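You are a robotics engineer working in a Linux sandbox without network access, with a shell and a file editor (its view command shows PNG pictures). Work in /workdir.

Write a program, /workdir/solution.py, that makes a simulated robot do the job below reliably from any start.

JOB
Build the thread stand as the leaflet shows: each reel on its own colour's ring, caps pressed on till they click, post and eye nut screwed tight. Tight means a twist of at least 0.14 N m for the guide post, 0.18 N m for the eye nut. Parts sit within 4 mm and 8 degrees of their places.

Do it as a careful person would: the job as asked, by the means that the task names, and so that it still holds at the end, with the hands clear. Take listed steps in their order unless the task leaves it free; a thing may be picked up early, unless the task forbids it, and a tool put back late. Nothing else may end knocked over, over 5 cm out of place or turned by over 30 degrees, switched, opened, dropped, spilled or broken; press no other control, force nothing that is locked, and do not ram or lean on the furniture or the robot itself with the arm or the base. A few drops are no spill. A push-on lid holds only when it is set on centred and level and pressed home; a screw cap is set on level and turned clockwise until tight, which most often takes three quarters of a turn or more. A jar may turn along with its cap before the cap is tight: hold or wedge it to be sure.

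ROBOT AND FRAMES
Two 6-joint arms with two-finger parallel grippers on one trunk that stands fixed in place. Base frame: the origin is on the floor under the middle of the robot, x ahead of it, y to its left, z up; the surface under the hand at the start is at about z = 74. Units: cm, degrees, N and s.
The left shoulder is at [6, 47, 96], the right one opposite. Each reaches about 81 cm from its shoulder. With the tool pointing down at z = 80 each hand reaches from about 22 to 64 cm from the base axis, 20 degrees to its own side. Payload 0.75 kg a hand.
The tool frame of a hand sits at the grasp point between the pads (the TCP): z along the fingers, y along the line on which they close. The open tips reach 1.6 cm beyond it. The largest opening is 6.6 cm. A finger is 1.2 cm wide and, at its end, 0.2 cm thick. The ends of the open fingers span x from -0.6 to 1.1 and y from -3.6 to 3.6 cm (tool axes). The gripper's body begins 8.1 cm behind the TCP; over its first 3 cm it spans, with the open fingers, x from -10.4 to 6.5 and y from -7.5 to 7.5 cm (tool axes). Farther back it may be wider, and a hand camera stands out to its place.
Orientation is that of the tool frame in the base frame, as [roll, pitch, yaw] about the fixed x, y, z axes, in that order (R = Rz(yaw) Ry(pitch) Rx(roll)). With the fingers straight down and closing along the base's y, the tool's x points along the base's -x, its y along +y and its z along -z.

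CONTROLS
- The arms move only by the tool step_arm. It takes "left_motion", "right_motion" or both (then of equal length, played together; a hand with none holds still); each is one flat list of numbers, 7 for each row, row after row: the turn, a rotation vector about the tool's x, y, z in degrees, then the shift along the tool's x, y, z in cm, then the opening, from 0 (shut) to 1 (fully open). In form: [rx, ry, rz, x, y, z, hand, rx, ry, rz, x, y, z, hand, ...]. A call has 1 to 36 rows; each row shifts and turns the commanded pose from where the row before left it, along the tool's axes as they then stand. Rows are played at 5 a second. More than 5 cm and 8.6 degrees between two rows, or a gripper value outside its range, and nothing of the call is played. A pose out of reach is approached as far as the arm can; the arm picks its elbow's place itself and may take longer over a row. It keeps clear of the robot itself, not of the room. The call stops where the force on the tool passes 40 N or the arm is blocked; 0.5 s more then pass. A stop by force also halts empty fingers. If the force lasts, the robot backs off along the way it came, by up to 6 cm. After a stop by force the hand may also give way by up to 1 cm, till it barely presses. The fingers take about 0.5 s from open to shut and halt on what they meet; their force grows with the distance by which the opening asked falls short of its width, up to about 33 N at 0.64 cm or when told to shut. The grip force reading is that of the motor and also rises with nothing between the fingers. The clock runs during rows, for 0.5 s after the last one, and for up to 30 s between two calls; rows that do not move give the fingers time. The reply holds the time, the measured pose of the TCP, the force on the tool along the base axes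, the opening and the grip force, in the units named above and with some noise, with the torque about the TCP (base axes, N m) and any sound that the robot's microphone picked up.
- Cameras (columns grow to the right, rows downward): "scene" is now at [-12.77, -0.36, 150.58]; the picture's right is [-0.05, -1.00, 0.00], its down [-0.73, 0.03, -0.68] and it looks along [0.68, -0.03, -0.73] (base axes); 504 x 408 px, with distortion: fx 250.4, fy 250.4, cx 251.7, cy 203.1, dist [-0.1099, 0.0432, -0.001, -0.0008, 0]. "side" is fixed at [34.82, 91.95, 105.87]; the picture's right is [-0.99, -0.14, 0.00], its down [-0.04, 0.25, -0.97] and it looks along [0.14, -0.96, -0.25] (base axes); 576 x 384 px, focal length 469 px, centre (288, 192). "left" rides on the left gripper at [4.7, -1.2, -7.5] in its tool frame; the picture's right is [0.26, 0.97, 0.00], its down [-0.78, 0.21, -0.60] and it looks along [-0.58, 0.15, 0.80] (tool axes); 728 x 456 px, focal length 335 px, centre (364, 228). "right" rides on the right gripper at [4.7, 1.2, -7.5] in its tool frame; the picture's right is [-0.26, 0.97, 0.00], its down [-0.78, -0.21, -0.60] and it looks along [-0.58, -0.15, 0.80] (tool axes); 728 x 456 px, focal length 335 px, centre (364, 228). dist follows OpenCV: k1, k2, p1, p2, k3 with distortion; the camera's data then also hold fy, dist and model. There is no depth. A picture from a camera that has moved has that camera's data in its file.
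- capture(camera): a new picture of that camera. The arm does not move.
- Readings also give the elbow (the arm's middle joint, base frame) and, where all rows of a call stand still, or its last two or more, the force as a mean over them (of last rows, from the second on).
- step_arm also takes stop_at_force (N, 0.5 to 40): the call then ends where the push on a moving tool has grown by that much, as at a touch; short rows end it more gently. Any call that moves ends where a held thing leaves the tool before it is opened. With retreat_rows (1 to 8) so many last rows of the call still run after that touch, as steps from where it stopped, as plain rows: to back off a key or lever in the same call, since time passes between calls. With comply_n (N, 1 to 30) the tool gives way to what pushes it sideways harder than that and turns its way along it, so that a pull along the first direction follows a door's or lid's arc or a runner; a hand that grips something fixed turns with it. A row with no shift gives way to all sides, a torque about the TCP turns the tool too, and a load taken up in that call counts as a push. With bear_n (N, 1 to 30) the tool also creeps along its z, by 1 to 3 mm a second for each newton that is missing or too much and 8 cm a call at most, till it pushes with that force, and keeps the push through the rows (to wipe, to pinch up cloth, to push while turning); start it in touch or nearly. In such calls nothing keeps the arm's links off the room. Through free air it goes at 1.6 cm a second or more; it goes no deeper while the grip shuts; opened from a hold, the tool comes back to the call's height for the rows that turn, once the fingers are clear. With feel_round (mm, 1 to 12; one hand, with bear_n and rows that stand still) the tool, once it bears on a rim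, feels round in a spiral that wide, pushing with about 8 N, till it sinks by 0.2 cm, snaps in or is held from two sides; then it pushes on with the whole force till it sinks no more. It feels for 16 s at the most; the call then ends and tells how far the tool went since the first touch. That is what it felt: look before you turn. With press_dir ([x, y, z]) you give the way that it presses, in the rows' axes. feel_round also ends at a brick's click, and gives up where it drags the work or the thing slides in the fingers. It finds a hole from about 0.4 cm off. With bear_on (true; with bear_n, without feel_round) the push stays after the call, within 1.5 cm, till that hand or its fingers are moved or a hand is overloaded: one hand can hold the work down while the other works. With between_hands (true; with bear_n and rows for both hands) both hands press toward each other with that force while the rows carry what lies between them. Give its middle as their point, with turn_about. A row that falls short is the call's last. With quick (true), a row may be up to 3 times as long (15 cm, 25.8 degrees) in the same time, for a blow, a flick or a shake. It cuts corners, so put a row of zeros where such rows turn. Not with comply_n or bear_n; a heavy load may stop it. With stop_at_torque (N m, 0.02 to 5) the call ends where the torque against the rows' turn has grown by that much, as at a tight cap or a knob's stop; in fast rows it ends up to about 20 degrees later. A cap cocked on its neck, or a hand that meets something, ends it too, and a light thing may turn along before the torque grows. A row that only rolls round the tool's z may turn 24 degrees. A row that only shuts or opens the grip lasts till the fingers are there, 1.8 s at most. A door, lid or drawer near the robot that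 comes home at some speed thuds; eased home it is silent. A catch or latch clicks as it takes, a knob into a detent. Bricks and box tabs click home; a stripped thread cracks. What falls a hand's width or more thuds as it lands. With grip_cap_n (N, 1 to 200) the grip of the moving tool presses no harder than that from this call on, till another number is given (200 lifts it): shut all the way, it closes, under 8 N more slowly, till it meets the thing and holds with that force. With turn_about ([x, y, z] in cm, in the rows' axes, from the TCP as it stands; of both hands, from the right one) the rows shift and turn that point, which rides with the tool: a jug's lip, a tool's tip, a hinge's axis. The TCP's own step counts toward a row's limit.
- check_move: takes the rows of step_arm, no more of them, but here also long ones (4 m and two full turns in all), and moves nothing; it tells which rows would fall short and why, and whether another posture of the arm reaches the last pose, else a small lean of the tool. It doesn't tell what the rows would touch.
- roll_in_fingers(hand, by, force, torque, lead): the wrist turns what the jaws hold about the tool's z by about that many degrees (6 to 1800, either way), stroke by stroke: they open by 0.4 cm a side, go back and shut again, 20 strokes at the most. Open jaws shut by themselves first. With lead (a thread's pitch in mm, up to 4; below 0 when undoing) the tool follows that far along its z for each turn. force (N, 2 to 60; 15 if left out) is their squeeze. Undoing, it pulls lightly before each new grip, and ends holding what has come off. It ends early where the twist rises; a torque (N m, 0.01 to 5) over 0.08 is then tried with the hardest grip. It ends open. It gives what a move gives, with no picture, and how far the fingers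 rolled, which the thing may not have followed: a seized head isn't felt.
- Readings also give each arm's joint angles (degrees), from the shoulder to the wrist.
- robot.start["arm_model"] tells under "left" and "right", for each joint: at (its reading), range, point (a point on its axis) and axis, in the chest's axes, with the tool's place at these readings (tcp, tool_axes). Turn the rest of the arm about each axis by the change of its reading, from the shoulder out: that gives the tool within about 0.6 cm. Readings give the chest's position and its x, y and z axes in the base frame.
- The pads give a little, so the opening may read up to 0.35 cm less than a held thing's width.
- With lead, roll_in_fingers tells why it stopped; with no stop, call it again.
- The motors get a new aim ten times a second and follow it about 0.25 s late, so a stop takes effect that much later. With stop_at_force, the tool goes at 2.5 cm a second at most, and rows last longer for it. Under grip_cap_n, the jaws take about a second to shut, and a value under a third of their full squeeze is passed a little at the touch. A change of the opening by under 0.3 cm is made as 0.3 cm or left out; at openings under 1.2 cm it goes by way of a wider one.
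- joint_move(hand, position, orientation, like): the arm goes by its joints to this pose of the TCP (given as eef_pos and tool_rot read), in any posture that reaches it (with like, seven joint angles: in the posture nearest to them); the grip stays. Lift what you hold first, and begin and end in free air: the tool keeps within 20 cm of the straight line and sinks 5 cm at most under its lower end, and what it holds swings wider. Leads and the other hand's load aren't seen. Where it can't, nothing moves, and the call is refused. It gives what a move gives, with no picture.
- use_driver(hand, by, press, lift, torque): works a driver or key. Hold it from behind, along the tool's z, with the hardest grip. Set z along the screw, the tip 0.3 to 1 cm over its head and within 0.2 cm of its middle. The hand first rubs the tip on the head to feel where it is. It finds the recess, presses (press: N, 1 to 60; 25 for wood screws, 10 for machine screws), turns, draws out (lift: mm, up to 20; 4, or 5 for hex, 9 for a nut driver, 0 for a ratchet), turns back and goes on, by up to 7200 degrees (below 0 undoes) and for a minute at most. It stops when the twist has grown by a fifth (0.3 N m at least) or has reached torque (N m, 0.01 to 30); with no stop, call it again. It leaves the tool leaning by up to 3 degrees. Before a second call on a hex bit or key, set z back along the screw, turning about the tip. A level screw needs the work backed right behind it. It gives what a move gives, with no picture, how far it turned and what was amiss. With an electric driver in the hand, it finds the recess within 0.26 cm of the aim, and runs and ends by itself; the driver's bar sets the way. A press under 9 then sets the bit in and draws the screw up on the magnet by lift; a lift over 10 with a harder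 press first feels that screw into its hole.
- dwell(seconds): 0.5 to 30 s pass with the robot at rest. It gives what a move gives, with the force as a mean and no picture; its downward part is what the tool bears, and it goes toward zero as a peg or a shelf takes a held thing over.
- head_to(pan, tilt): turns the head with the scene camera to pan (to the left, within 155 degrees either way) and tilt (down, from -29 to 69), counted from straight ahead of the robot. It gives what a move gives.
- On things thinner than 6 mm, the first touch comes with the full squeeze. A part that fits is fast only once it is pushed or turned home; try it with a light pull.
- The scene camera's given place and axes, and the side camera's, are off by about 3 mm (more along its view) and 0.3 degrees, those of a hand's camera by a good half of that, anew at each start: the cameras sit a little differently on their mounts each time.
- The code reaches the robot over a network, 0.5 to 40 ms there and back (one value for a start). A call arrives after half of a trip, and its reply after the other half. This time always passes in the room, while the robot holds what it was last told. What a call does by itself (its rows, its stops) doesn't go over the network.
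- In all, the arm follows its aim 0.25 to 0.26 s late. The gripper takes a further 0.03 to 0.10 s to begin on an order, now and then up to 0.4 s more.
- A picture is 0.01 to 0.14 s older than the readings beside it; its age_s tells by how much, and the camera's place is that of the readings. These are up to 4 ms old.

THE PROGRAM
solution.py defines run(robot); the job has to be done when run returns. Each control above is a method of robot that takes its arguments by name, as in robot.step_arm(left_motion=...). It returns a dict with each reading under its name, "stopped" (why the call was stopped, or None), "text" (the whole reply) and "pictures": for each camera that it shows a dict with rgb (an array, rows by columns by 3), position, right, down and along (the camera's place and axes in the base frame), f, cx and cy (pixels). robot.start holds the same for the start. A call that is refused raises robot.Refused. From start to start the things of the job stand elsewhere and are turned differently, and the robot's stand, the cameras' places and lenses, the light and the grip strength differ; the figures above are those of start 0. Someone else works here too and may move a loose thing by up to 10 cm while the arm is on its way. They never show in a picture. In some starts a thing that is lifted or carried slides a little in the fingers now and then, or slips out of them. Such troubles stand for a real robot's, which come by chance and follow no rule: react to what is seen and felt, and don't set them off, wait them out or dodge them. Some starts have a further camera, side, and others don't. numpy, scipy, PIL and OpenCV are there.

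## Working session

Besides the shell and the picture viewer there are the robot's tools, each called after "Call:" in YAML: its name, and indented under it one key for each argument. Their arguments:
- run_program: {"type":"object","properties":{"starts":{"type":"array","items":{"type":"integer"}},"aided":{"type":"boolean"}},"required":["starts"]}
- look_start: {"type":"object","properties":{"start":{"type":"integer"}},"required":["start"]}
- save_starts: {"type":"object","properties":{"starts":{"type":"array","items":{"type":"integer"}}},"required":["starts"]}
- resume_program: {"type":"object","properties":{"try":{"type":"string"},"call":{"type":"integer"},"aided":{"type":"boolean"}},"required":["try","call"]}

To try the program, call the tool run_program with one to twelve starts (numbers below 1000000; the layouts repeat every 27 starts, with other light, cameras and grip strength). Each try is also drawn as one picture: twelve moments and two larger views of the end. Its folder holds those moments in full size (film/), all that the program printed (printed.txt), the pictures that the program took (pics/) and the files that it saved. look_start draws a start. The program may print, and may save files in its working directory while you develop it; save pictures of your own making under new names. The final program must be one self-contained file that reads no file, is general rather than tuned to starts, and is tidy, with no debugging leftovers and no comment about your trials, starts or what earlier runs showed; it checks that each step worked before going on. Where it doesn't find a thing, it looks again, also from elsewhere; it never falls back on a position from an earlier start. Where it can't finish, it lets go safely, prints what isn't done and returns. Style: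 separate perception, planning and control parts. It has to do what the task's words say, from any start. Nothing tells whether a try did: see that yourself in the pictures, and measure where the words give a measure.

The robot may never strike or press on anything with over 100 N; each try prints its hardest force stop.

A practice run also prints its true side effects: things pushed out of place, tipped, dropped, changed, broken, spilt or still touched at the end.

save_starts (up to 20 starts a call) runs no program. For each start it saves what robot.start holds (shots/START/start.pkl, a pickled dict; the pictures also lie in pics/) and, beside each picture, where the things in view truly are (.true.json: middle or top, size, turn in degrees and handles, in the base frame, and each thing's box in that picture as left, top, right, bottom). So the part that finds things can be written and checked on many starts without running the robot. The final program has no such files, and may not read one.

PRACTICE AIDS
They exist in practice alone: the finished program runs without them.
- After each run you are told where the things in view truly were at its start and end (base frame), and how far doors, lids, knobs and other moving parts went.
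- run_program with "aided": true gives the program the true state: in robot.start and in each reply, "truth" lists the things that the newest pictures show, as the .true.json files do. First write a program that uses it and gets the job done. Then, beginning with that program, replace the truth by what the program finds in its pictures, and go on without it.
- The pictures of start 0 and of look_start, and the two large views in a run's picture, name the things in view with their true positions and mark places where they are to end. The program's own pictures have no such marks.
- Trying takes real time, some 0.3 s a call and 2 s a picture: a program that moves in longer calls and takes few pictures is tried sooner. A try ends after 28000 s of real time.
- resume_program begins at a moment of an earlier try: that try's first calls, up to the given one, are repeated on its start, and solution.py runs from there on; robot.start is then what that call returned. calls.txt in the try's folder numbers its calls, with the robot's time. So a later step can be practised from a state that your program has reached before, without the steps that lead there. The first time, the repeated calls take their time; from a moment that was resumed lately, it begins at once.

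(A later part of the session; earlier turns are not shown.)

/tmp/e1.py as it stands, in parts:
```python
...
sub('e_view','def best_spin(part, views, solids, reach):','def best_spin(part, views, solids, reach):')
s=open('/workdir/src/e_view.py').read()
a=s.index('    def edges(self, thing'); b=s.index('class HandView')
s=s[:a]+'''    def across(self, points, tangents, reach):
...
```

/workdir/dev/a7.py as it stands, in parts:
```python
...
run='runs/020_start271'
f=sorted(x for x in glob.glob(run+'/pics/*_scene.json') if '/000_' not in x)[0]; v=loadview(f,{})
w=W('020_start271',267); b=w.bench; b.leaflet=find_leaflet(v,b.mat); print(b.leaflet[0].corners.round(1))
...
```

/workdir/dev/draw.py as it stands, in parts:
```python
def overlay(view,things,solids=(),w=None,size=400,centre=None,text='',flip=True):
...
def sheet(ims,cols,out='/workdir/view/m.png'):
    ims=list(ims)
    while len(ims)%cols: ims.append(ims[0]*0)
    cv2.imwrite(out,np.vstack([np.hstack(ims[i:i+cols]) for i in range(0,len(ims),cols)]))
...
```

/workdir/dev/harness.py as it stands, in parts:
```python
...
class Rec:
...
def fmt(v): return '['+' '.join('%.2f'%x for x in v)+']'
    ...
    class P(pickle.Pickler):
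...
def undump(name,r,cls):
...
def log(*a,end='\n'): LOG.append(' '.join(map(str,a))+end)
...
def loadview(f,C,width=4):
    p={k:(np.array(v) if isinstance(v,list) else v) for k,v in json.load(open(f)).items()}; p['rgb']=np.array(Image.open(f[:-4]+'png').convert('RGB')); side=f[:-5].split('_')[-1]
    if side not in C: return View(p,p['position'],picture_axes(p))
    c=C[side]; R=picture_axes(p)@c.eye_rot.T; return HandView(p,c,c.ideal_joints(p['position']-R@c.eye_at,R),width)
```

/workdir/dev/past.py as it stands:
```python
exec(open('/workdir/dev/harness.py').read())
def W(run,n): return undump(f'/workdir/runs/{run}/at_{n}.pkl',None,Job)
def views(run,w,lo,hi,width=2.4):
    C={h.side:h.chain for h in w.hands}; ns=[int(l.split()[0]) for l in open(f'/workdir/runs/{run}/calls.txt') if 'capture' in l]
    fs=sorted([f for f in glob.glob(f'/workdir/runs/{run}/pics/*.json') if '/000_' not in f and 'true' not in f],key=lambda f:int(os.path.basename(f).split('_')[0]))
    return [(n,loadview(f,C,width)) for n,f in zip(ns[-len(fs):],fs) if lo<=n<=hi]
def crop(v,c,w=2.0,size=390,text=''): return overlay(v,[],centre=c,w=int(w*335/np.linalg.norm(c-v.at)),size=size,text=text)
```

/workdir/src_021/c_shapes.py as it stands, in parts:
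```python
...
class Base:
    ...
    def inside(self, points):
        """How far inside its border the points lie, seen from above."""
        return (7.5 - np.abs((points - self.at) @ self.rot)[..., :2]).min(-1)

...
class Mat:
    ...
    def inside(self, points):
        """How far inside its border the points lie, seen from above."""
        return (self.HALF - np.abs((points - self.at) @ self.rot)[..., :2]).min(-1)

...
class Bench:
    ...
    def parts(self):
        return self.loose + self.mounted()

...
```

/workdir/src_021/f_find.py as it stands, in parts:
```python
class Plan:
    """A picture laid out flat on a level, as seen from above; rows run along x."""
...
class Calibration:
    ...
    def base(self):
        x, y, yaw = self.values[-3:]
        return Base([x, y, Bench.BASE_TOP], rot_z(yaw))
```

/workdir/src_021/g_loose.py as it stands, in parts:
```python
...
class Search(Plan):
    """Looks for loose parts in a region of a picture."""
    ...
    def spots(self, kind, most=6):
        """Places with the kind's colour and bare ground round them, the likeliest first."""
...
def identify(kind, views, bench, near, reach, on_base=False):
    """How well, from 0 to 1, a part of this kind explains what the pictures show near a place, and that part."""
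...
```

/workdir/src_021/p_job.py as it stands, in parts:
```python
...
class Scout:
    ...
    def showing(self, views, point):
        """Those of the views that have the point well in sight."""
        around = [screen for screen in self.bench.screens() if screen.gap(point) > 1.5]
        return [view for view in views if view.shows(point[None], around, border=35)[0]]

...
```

```bash
cd /workdir; cat > dev/ed.py <<'E'
def sub(f,a,b,n=1):
    f='/workdir/src/'+f.replace('.py','')+'.py'; s=open(f).read(); assert s.count(a)==n,(f,a,s.count(a)); open(f,'w').write(s.replace(a,b))
def cut(f,a,b,new):
    f='/workdir/src/'+f.replace('.py','')+'.py'; s=open(f).read(); i=s.index(a); j=s.index(b,i) if b else len(s); open(f,'w').write(s[:i]+new+s[j:])
E
python /tmp/e1.py; (OMP_NUM_THREADS=1 python dev/a26.py nut 0 2 > /tmp/a0.txt 2>&1 &); OMP_NUM_THREADS=1 python dev/a26.py nut 1 2 > /tmp/a1.txt 2>&1; sleep 6; sort /tmp/a0.txt /tmp/a1.txt | cut -c3-4,10-
```

```text
0_271 54 2 tilt 88 score 0.59 err 0.01 0  1.3s 
0_271 58 2 tilt 88 score 0.65 err 0.09 3  1.2s 
0_279 54 1 tilt 99 score 0.60 err 0.22 8  0.5s 
0_279 84 2 tilt 99 score 0.59 err 0.17 12  1.2s 
0_280 64 2 tilt 110 score 0.67 err 0.01 0  1.2s 
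0_281 52 1 tilt 121 score 0.57 err 0.19 2  0.5s 
0_281 56 2 tilt 121 score 0.70 err 0.03 0  1.3s 
0_285 54 1 tilt 91 score 0.67 err 0.02 1  0.5s 
0_286 52 1 tilt 91 score 0.75 err 0.08 2  0.5s 
0_286 56 2 tilt 91 score 0.61 err 0.01 0  1.2s 
0_287 52 2 tilt 0 score 0.73 err 0.05 0  1.3s 
0_287 56 2 tilt 0 score 0.74 err 0.01 0  1.4s 
0_291 53 2 tilt 90 score 0.61 err 0.01 0  1.6s 
0_291 57 1 tilt 90 score 0.60 err 0.08 2  0.5s 
0_295 60 1 tilt 81 score 0.56 err 0.12 1  0.5s 
0_295 64 2 tilt 81 score 0.57 err 0.00 0  1.3s 
0_295 69 1 tilt 81 score 0.56 err 0.09 1  0.5s 
1_271 53 2 tilt 89 score 0.59 err 0.01 0  1.3s 
1_280 72 2 tilt 69 score 0.69 err 0.00 0  1.3s 
1_286 52 1 tilt 90 score 0.69 err 0.07 0  0.5s 
1_286 56 1 tilt 90 score 0.58 err 0.00 0  0.6s 
1_291 53 2 tilt 91 score 0.56 err 0.01 0  1.3s 
1_291 57 1 tilt 91 score 0.59 err 0.06 2  0.5s 
1_299 60 2 tilt 89 score 0.73 err 0.00 0  1.2s 
1_299 64 2 tilt 89 score 0.73 err 0.11 3  1.1s 
1_303 67 1 tilt 89 score 0.59 err 0.09 1  0.4s 
1_303 71 2 tilt 89 score 0.61 err 0.01 0  1.1s 
1_305 186 1 tilt 121 score 0.69 err 0.01 0  0.6s 
1_305 54 1 tilt 121 score 0.61 err 0.03 0  0.6s 
1_305 58 2 tilt 121 score 0.69 err 0.11 0  1.3s 
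1_319 57 2 tilt 88 score 0.68 err 0.01 0  1.4s 
1_319 61 1 tilt 88 score 0.72 err 0.06 1  0.5s 
1_321 160 1 tilt 90 score 0.21 err 0.64 48  0.5s MISS
1_321 196 1 tilt 90 score 0.58 err 0.34 37  0.4s WRONG
1_321 53 2 tilt 90 score 0.53 err 0.22 1  1.0s 
1_321 57 2 tilt 90 score 0.55 err 0.21 2  1.2s 
1_321 61 1 tilt 90 score 0.61 err 0.18 2  0.4s 
```

```bash
cd /workdir; cat > dev/a27.py <<'E'
# false positives: every kind is looked for in every study, with the real parts of that kind known
exec(open('/workdir/dev/past.py').read())
k,m=int(sys.argv[1]),int(sys.argv[2]); ims=[]
for i,run in enumerate(sorted(glob.glob('/workdir/runs/021_*'))):
    run=os.path.basename(run)
    if i%m!=k: continue
    L=open(f'/workdir/runs/{run}/log.txt').read().split('\n'); w=undump(f'/workdir/runs/{run}/surveyed.pkl',None,Job); B=w.bench; end=int([l for l in L if 'surveyed' in l][0].split()[0][1:])
    st=[(int(l.split()[0][1:]),V(*l.split('[')[1].split(']')[0].split())) for l in L if ' study ' in l and int(l.split()[0][1:])<=end]
    vs=views(run,w,st[0][0]-4,end,6.6); lo=0; S=[]
    for hi,place in st:
        g=[v for n,v in vs if lo<n<=hi and isinstance(v,HandView)][-2:]; lo=hi
        if not g: continue
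        se=[Search(v,B,place[:2],(14,14),0.25) for v in g]
        for kind in KINDS:
            sp=sorted([(a,b) for s in se for a,b in s.spots(kind,3) if a>0.2],key=lambda s:-s[0]); tried=[]
            for a,at in sp:
                if all(np.linalg.norm(at-t)>1.2 for t in tried) and B.base.inside(at)<0 and w.showing(g,at) and all(p.gap(at)>0.2 for p in B.loose):
                    tried.append(at); sc,x=identify(kind,w.showing(g,at),B,at,1.8)
                    if not any(map(x.overlaps,B.parts())):
                        S.append(sc)
                        if sc>0.3: print(run,hi,kind,'%.2f'%sc,fmt(x.at),'spot %.2f'%a,'leaflet %.1f'%B.leaflet[0].gap(x.at),flush=True); ims.append(overlay(w.showing(g,at)[0],[x],size=260,text='%s %d %s %.2f'%(run[-3:],hi,kind,sc)))
    print(run,len(st),len(S),'max %.2f'%max(S+[0]),flush=True)
if ims: sheet(ims,6,'/workdir/view/fp%d.png'%k)
E
(OMP_NUM_THREADS=1 timeout 560 python dev/a27.py 0 2 > /tmp/a0.txt 2>&1 &); OMP_NUM_THREADS=1 timeout 560 python dev/a27.py 1 2 > /tmp/a1.txt 2>&1; while pgrep -f a27.py >/dev/null; do sleep 2; done; cat /tmp/a0.txt /tmp/a1.txt
```

```text
021_start271 57 silver 0.32 [61.36 -18.58 76.65] spot 0.22 leaflet 3.7
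021_start271 57 post 0.35 [59.15 -19.37 76.72] spot 0.26 leaflet 5.7
021_start271 6 50 max 0.35
021_start286 64 silver 0.42 [23.15 -10.08 75.40] spot 0.52 leaflet 37.9
021_start286 64 silver 0.34 [23.19 -10.40 75.38] spot 0.39 leaflet 37.8
021_start286 64 cap 0.31 [23.80 -4.23 75.26] spot 0.68 leaflet 37.7
021_start286 64 post 0.32 [23.60 -8.38 81.61] spot 0.44 leaflet 40.4
021_start286 8 76 max 0.42
021_start299 52 cap 0.37 [24.42 -33.68 75.46] spot 0.30 leaflet 33.6
021_start299 74 cap 0.32 [23.70 32.90 75.25] spot 0.30 leaflet 35.9
021_start299 6 67 max 0.37
021_start305 66 cap 0.33 [44.99 15.82 76.38] spot 0.41 leaflet 15.6
021_start305 72 spindle 0.34 [58.74 13.09 76.60] spot 0.90 leaflet 3.7
021_start305 72 spindle 0.33 [58.10 21.97 77.13] spot 0.87 leaflet 4.0
021_start305 72 spindle 0.33 [57.98 13.89 77.47] spot 0.85 leaflet 4.7
021_start305 72 spindle 0.32 [58.46 16.08 76.73] spot 0.83 leaflet 3.8
021_start305 81 spindle 0.39 [59.52 2.78 76.52] spot 0.88 leaflet 3.5
021_start305 81 spindle 0.32 [59.46 4.27 76.42] spot 0.83 leaflet 3.4
021_start305 85 cap 0.41 [23.07 31.71 75.24] spot 0.30 leaflet 33.6
021_start305 102 silver 0.37 [21.62 -36.05 75.42] spot 0.36 leaflet 38.5
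021_start305 114 spindle 0.34 [59.45 13.09 75.40] spot 0.89 leaflet 2.5
021_start305 116 spindle 0.43 [58.99 15.47 75.78] spot 0.89 leaflet 2.9
021_start305 116 spindle 0.47 [57.97 10.15 76.89] spot 0.89 leaflet 4.6
021_start305 150 post 0.40 [24.37 -40.27 75.03] spot 0.36 leaflet 36.1
021_start305 179 spindle 0.30 [27.24 -4.91 75.24] spot 0.63 leaflet 31.8
021_start305 186 spindle 0.31 [29.36 -25.47 76.23] spot 0.64 leaflet 31.5
021_start305 30 306 max 0.47
021_start321 94 nut 0.30 [23.76 45.23 75.19] spot 0.29 leaflet 39.4
021_start321 98 silver 0.33 [63.19 14.43 75.37] spot 0.31 leaflet 6.2
021_start321 98 post 0.42 [61.98 12.26 76.41] spot 0.22 leaflet 4.1
021_start321 114 silver 0.42 [58.75 4.18 77.19] spot 0.21 leaflet 4.3
021_start321 114 silver 0.31 [57.55 3.07 77.62] spot 0.20 leaflet 5.6
021_start321 118 spindle 0.30 [29.53 -16.90 76.78] spot 0.50 leaflet 31.2
021_start321 118 silver 0.34 [53.93 -21.55 78.06] spot 0.30 leaflet 10.4
021_start321 130 cap 0.31 [58.66 22.94 76.34] spot 0.34 leaflet 14.9
021_start321 134 silver 0.32 [68.07 17.84 75.37] spot 0.74 leaflet 9.2
021_start321 134 silver 0.31 [68.10 17.79 75.36] spot 0.47 leaflet 9.2
021_start321 134 silver 0.36 [65.95 21.35 75.39] spot 0.37 leaflet 12.9
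021_start321 134 post 0.37 [66.79 18.34 75.12] spot 0.38 leaflet 9.8
021_start321 142 silver 0.34 [21.66 7.51 75.37] spot 0.61 leaflet 36.1
021_start321 142 cap 0.35 [22.15 15.01 75.23] spot 0.32 leaflet 35.2
021_start321 146 cap 0.31 [23.48 3.20 75.83] spot 0.49 leaflet 34.9
021_start321 150 spindle 0.34 [19.97 -24.18 74.72] spot 0.74 leaflet 39.1
021_start321 173 silver 0.33 [53.06 44.74 75.79] spot 0.56 leaflet 37.0
021_start321 173 silver 0.31 [54.15 43.66 75.35] spot 0.42 leaflet 35.9
021_start321 173 silver 0.36 [51.23 41.92 75.37] spot 0.32 leaflet 34.4
021_start321 173 post 0.33 [51.99 41.37 75.22] spot 0.24 leaflet 33.8
021_start321 190 silver 0.31 [79.85 24.83 76.87] spot 0.43 leaflet 15.5
021_start321 190 post 0.39 [80.03 23.42 75.25] spot 0.29 leaflet 14.0
021_start321 190 nut 0.33 [53.11 30.72 74.81] spot 0.49 leaflet 23.1
021_start321 196 cap 0.31 [41.23 -17.36 76.28] spot 0.45 leaflet 20.6
021_start321 33 390 max 0.42
021_start280 56 nut 0.32 [26.21 -34.37 76.57] spot 0.43 leaflet 44.6
021_start280 56 nut 0.30 [26.13 -43.80 76.75] spot 0.40 leaflet 45.8
021_start280 9 86 max 0.32
021_start291 6 52 max 0.30
021_start303 8 71 max 0.28
021_start319 53 cap 0.36 [24.65 -37.40 75.21] spot 0.62 leaflet 35.3
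021_start319 53 post 0.31 [24.72 -37.86 75.21] spot 0.24 leaflet 35.2
021_start319 5 52 max 0.36
```

```bash
cd /workdir; (for k in cap disc silver; do OMP_NUM_THREADS=1 python dev/a26.py $k 0 1 | sed "s/^/$k /"; done > /tmp/a0.txt 2>&1 &); for k in green blue teal; do OMP_NUM_THREADS=1 python dev/a26.py $k 0 1 | sed "s/^/$k /"; done > /tmp/a1.txt 2>&1; while pgrep -f a26.py >/dev/null; do sleep 2; done; python - <<'E'
import re,numpy as np,collections
D=collections.defaultdict(list)
for l in open('/tmp/a0.txt').readlines()+open('/tmp/a1.txt').readlines():
    m=re.search(r'score (\S+)',l)
    if m: D[l.split()[0]].append(float(m[1]))
    if not m or float(m[1])<0.53 or 'WRONG' in l: print(l.strip())
for k,v in D.items(): print(k,len(v),np.percentile(v,[5,25,50]).round(2))
E
```

```text
cap 020_start280 77 1 tilt 0 score 0.43 err 0.04 0  0.2s MISS
cap 020_start295 64 2 tilt 0 score 0.43 err 0.09 179  0.3s MISS
cap 021_start291 57 no spot
cap 021_start299 60 no spot
cap 021_start299 64 1 tilt 26 score 0.45 err 0.35 0  0.1s MISS
cap 021_start305 81 no spot
cap 021_start321 61 no spot
cap 021_start321 196 1 tilt 38 score 0.41 err 0.91 2  0.1s MISS
cap 021_start321 102 1 tilt 0 score 0.41 err 0.08 0  0.1s MISS
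disc 020_start279 84 2 tilt 0 score 0.49 err 0.00 0  0.6s
disc 021_start321 196 2 tilt 0 score 0.52 err 0.15 0  0.5s
cap 155 [0.61 0.72 0.76]
disc 26 [0.52 0.62 0.7 ]
silver 37 [0.62 0.74 0.78]
green 37 [0.66 0.71 0.79]
blue 33 [0.7  0.74 0.77]
teal 37 [0.67 0.72 0.77]
```

View /workdir/view/fp0.png

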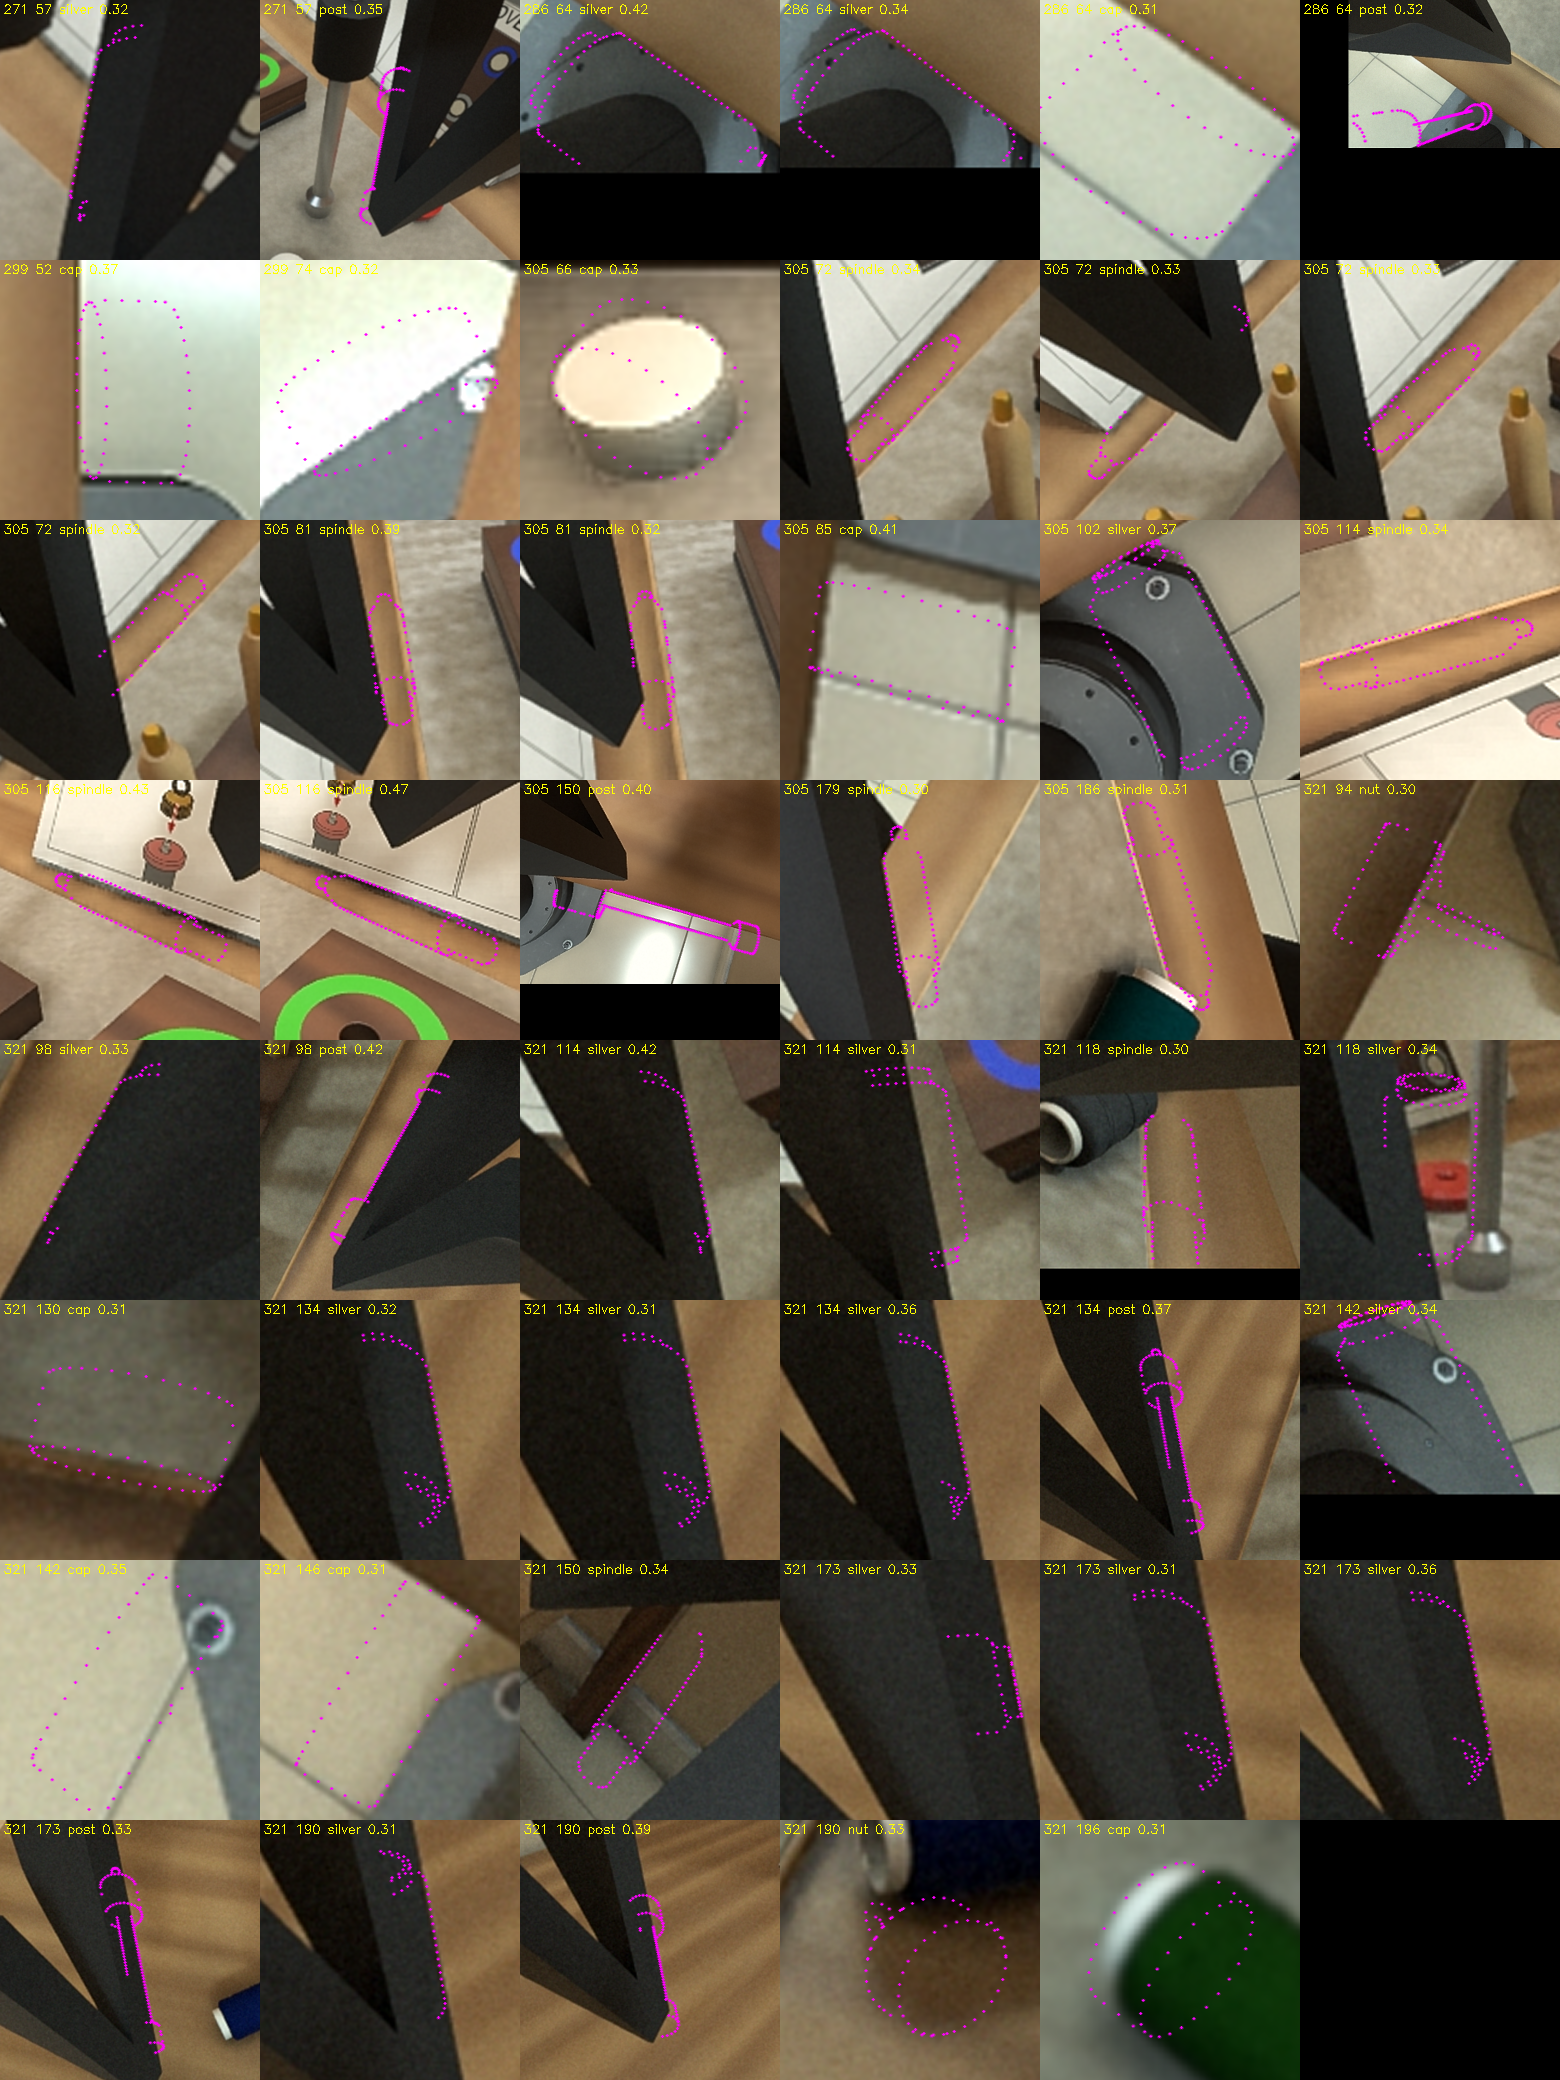

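```bash
cd /workdir; cat > dev/a28.py <<'E'
exec(open('/workdir/dev/past.py').read())
ims=[]
for run in sorted(glob.glob('/workdir/runs/021_*'))+sorted(glob.glob('/workdir/runs/020_start2[789][59]')):
    f=sorted(glob.glob(run+'/pics/*_scene.json'))[1]; v=loadview(f,{}); P=Plan(v,(26,0),(9,75),74,0.2); im=np.clip(np.exp(P.tone)-8,0,255).astype(np.uint8)[::-1,::-1,::-1].copy()
    for x in (20,25,30): r=int((35-x)/0.2); im[r,::12]=(255,0,255)
    cv2.putText(im,run[-3:],(3,13),0,0.45,(0,255,255)); ims.append(im)
sheet(ims,2)
E
python dev/a28.py
```

```text
(no output)
```

View /workdir/view/m.png

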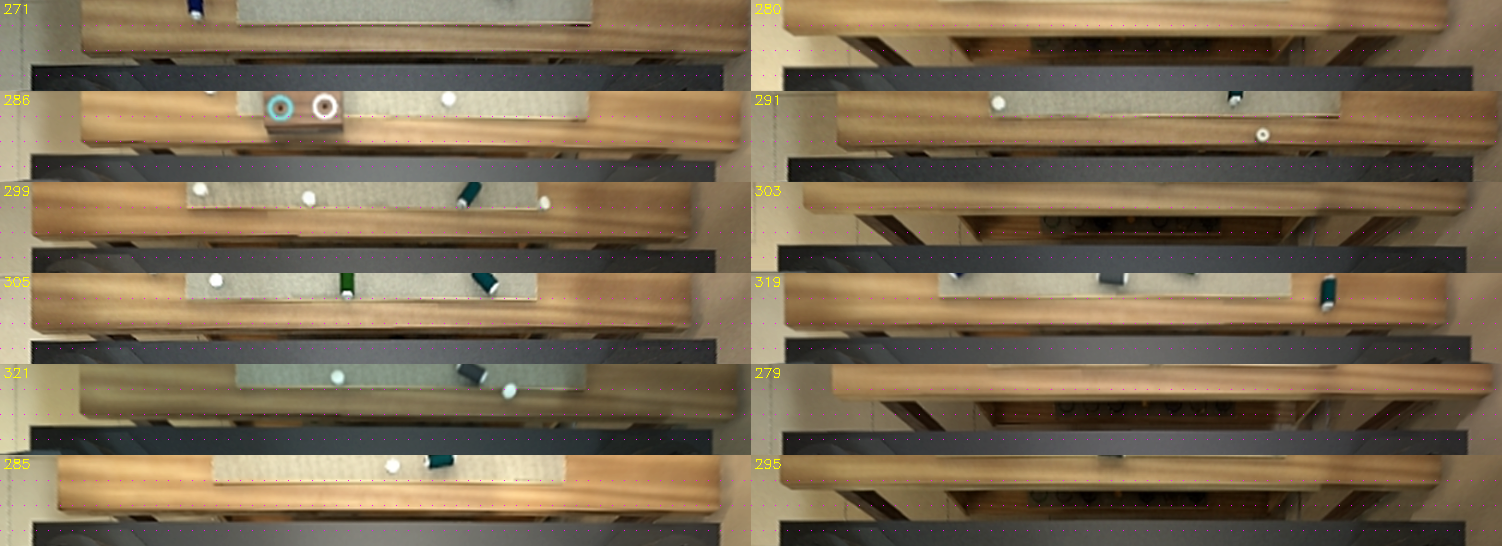

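```bash
cd /workdir && wc -l src/*.py && cat src/a_head.py src/p_job.py
```

```text
    24 src/a_head.py
   158 src/b_kin.py
   421 src/c_shapes.py
   142 src/e_view.py
   158 src/f_find.py
   273 src/g_loose.py
   127 src/h_plan.py
   245 src/i_grasp.py
   241 src/m_hand.py
   241 src/p_job.py
   164 src/q_work.py
   215 src/r_build.py
    77 src/s_main.py
  2486 total
"""Builds the thread stand with a two-armed robot.

Units are cm, radians (degrees where named so) and newtons.  The file has five
parts: kinematics, shapes, perception, planning and control; the job is at the end.
"""
import collections
import copy
import functools
import itertools
import math

import cv2
import numpy as np
from numpy.lib.stride_tricks import sliding_window_view
from scipy.optimize import least_squares
from scipy.spatial import ConvexHull
from scipy.spatial.transform import Rotation

UP = np.array([0.0, 0.0, 1.0])
SIDES = ("left", "right")


class Trouble(Exception):
    """A step didn't work."""


# =============================================================================
# The job
# =============================================================================

class Scout:
    """Both hands, what they know of the bench, and how they find out."""

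    def __init__(self, robot):
        self.robot = robot
        self.hands = [Hand(robot, side) for side in SIDES]
        self.chains = [hand.chain for hand in self.hands]
        self.calibration = Calibration(dict(zip(SIDES, self.chains)))
        self.bench = None
        self.album = []     # the hands' pictures of the survey
        self.whim = np.random.default_rng(0)    # so that a second look isn't from where the first one was

    def room(self, *without):
        return Room(self.bench.solids(*without))

    def airspace(self):
        return Room(self.bench.solids() + self.bench.doubtful())

    def parked(self, hand):
        return hand.chain.ideal_joints(hand.chain.shoulder * [1, 1.08, 1] + [25, 0, 8], tool_rot(0.0, 0.0))

    def is_parked(self, hand):
        return np.abs(hand.goal - self.parked(hand)).max() < 0.1

    def park(self, *hands):
        for hand in hands:
            if not (self.is_parked(hand) or hand.travel(self.airspace(), self.parked(hand), 3)):
                raise Trouble(f"the {hand.side} hand found no free way back")

    def move(self, hand, q, margin=2.5):
        """One hand works at a time, while the other waits at its side of the table."""
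        self.park(*[other for other in self.hands if other is not hand])
        if not hand.travel(self.airspace(), q, margin):
            self.park(hand)
            if not hand.travel(self.airspace(), q, margin):
                raise Trouble(f"the {hand.side} hand found no free way")

    def overview(self):
        picture = self.robot.capture(camera="scene")["pictures"]["scene"]
        return View(picture, picture["position"], picture_axes(picture), [s for h in self.hands for s in h.solids()])

    def find_bench(self):
        for hand in self.hands:
            up = rising(hand.chain, hand.goal, max(0.0, 106 - hand.pose()[0][2]))
            hand.opening = Gripper.WIDEST
            hand.follow(np.vstack([up, between(hand.chain, up[-1], self.parked(hand))]))
        for pan, tilt in ((0, 50), (12, 44), (-12, 56)):
            self.robot.head_to(pan=pan, tilt=tilt)
            view = self.overview()
            mat, base = find_mat(view), find_base(view, WORK_MIDDLE, WORK_HALF)
            if mat and base:
                Fit(base, [view], [], [0.5, 0.5, 0.01, 0.001, 0.001, 0.05], (4, 3))
                self.bench = Bench(mat, base, find_leaflet(view, mat))
                self.bench.loose = self.bench.stocked()
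                return
        raise Trouble("the kit isn't to be seen")

    def sight_base(self, view, doubt):
        """Fit the base's rings in a hand's picture; `doubt` is how far off it may seem to be."""
        base = self.bench.base
        seen = find_base(view, base.at[:2], (10 + doubt, 10 + doubt), np.arange(-doubt, doubt + 0.1, 1.0),
                         base.yaw + np.radians(np.arange(-2 * doubt, 2 * doubt + 1, 3)))
        if seen is None:
            return None
        fit = Fit(seen, [view], self.bench.screens(base), [2, 2, 2, 0.1, 0.1, 0.1], (10, 7, 5, 3, 2, 2))
        return fit if fit.support > 0.6 and fit.count > 150 else None

    def calibrate(self, hand):
        """Look at the base from postures that differ widely, the first ones from well above it."""
        for distances, margin, doubt in (((32, 38), 7, 6), ((20, 26, 32), 3, 2)):
            choices = viewpoints(hand.chain, self.airspace(), self.bench.base.at, distances, margin)
            choices = choices[np.abs(choices[:, 3]) < 1.5]
            for q in unlike(choices, hand.goal, 7) if doubt < 6 else choices[np.argsort(effort(hand.goal, choices))[:12:6]]:
                self.move(hand, q, margin)
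                self.album.append(hand.look())
                fit = self.sight_base(self.album[-1], doubt)
                if fit:
                    self.calibration.add(hand.side, self.album[-1], fit)
                    self.bench.base = self.calibration.base
        if len(self.calibration.sightings[hand.side]) < 5:
            raise Trouble(f"the {hand.side} hand can't make out the base")

    def refine_mat(self):
        bench = self.bench
        others = [part for part in bench.loose if part.shape not in (SPINDLE, POST)]
        Fit(bench.mat, [view.update() for view in self.album], bench.screens(), [0.7, 0.7, 0.01, 0.001, 0.001, 0.02], (12, 8, 5, 3))
        bench.loose = bench.stocked() + others

    def look_at(self, place, count=2, distances=(20, 24), slant=0.0):
        """Pictures of a place by one hand, from directions that differ, about `slant` off the upright."""
        room, screens = self.airspace(), [s for s in self.bench.screens() if s.gap(place) > 0.3]
        probes = place + np.vstack([circle(1.2, 0, 6)[0], [0, 0, 0]])
        options = []
        for hand in self.hands:
            q = viewpoints(hand.chain, room, place, distances, 2.5, (-30, -15, 0, 15, 30))
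            eyes = np.reshape([hand.chain.eye(one)[0] for one in q], (-1, 3))
            aslant = 3 * np.square(np.arccos(unit(eyes - place)[:, 2]) - slant) + 0.5 * self.whim.random(len(q))
            cost = effort(hand.goal, q) + aslant + 2 * self.is_parked(hand)
            for i in np.argsort(cost)[:40]:
                hidden = 8 * np.any([screen.hides(probes, eyes[i]) for screen in screens], 0).mean()
                options.append((cost[i] + hidden, hidden + aslant[i] / 2, hand, q[i], unit(eyes[i] - place)))
        views = []
        while options and len(views) < count:
            _, _, hand, q, sight = min(options, key=lambda option: option[0])
            self.move(hand, q)
            views.append(hand.look())
            options = [(effort(q, o[3]) + o[1], *o[1:]) for o in options if o[2] is hand and angle_between(o[4], sight) > 0.33]
        return views

    def showing(self, views, point):
        """Those of the views that have the point well in sight."""
        around = [screen for screen in self.bench.screens() if screen.gap(point) > 1.5]
        return [view for view in views if view.shows(point[None], around, border=35)[0]]

    def recheck(self, views, place):
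        """Follow the known parts round a place in these pictures.  Gives those that are gone."""
        bench, gone = self.bench, []
        for part in bench.loose:
            if np.linalg.norm((part.at - place)[:2]) < 12 and self.showing(views, part.at):
                fit = follow_up(part, self.showing(views, part.at), bench)
                if fit.clear:
                    part.at, part.rot = fit.thing.at, fit.thing.rot
                elif fit.count > 40:
                    gone.append(part)
        bench.loose = [part for part in bench.loose if part not in gone]
        bench.lost += gone
        return gone

    def notice(self, views, place):
        """Bring what is known of the loose parts round a place up to date."""
        bench = self.bench
        leads = [(2, part.kind, part.at) for part in self.recheck(views, place)]
        for view in views:
            search = Search(view, bench, place[:2], (14, 14), 0.25)
            leads += [(value, kind, at) for kind in bench.missing() for value, at in search.spots(kind, 3) if value > 0.2]
        leads += [(0, kind, place) for kind in bench.missing()]
        tried, found = [], []
        for _, kind, at in sorted(leads, key=lambda lead: -lead[0]):
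            fresh = all(k != kind or np.linalg.norm(at - a) > 1.2 for k, a in tried)
            if fresh and bench.base.inside(at) < 0 and self.showing(views, at) and all(p.gap(at) > 0.2 for p in bench.loose):
                tried.append((kind, at))
                found.append(identify(kind, self.showing(views, at), bench, at, 1.8))
        for part in bench.lost:
            if np.linalg.norm((part.at - place)[:2]) < 12:
                if part.shape in (SPINDLE, POST) and part.axis[2] > 0.9:
                    fit = find_standing(part.shape, views, bench, part.along(0), 11)
                    found.append((fit.support * fit.clear, fit.thing))
                if bench.base.inside(place) > -1:
                    found.append(identify(part.kind, views, bench, bench.base.at + UP, 7, on_base=True))
        for score, part in sorted(found, key=lambda entry: -entry[0]):
            if score > 0.45 and part.kind in bench.missing() and not any(map(part.overlaps, bench.parts())):
                bench.add(part)

    def study(self, place):
        views = self.look_at(place)
        if views:
            self.notice(views, place)
        return views

    def hunt(self):
        """Find the parts whose places aren't known: first where the head's camera sees
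        their colours, then wherever else they could lie.  Gives the pictures taken."""
        bench, views = self.bench, []
        self.park(*self.hands)
        search = Search(self.overview(), bench, WORK_MIDDLE, WORK_HALF, 0.3)
        leads = [(value, kind, at) for kind in bench.missing() for value, at in search.spots(kind)]
        leads += [(0.15, part.kind, bench.base.at + UP) for part in bench.lost]
        for x, y in zip(*grid(np.arange(29.0, 68, 12.5), np.arange(-45.0, 46, 15))):
            at = np.array([x, y, Bench.FELT + 1])
            hidden = 1 - search.clear[np.linalg.norm(search.points - at, axis=-1) < 9].mean()
            near = max([1 - np.linalg.norm((part.at - at)[:2]) / 30 for part in bench.lost] + [0])
            if all(sheet.gap(at) > 0 for sheet in bench.leaflet):
                leads.append((0.05 * (hidden + near), None, at))
        last = self.hands[1].pose()[0]
        while bench.missing():
            leads = [(value, kind, at) for value, kind, at in leads
                     if kind is None or kind in bench.missing() and all(part.gap(at) > 1.0 for part in bench.loose)]
            if not leads:
                break
            likely = min(0.5, 0.8 * max(value for value, _, _ in leads))
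            lead = min((lead for lead in leads if lead[0] >= likely),
                       key=lambda lead: np.linalg.norm(lead[2] - last) + 40 * (lead[2][1] * last[1] < 0))
            last = lead[2]
            leads = [other for other in leads if np.linalg.norm(other[2] - last) > 2]
            views += self.study(last)
        return views

    def refit_base(self, views):
        """Follow the base, with all that is on it, to where these pictures show it."""
        base = copy.copy(self.bench.base)
        fit = Fit(base, views, self.bench.screens(self.bench.base) + self.carried(views[-1]),
                  [0.3, 0.3, 0.2, 0.006, 0.006, 0.03], (14, 9, 5, 3, 2))
        if fit.count > 40 and fit.support < 0.45:
            self.relocate_base()
            raise Trouble("the base wasn't where it had been")
        if fit.count > 40:
            self.bench.move_base(base)

    def carried(self, view):
        return [hand.held.placed(*hand.chain.pose(view.q)) for hand in self.hands if hand.held]

    def relocate_base(self):
        """Find the base anew, first with the head's camera and then with a hand's."""
        bench = self.bench
        self.park(*self.hands)
        bench.move_base(find_base(self.overview(), WORK_MIDDLE, WORK_HALF, bench=bench) or bench.base)
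        for _ in range(3):
            for view in self.look_at(bench.base.at + 1.5 * UP, 1, (26, 30)):
                yaws = bench.base.yaw + np.radians(np.arange(-12, 13, 3))
                bench.move_base(find_base(view, bench.base.at[:2], (15, 15), yaws=yaws, bench=bench) or bench.base)
                fit = Fit(copy.copy(bench.base), [view], bench.screens(bench.base),
                          [0.6, 0.6, 0.2, 0.004, 0.004, 0.06], (14, 10, 7, 5, 3, 2))
                if fit.support > 0.55 and fit.count > 70:
                    bench.move_base(Base([*fit.thing.at[:2], Bench.BASE_TOP], rot_z(fit.thing.yaw)))
                    return
        raise Trouble("the base isn't to be seen")

    def trace(self):
        """Find out what became of the parts that have gone missing."""
        bench = self.bench
        for part in bench.lost[:]:
            if part in bench.lost:
                self.study(np.r_[part.at[:2], bench.floor(part.at) + 1])
        if bench.lost:
            self.hunt()
        bench.lost = []

    def survey(self):
        self.calibration.add_place(self.bench.base, 0.6)
        for hand in self.hands:
            self.calibrate(hand)
        self.refine_mat()
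        self.album += self.hunt()
        self.refine_mat()
        return True
```

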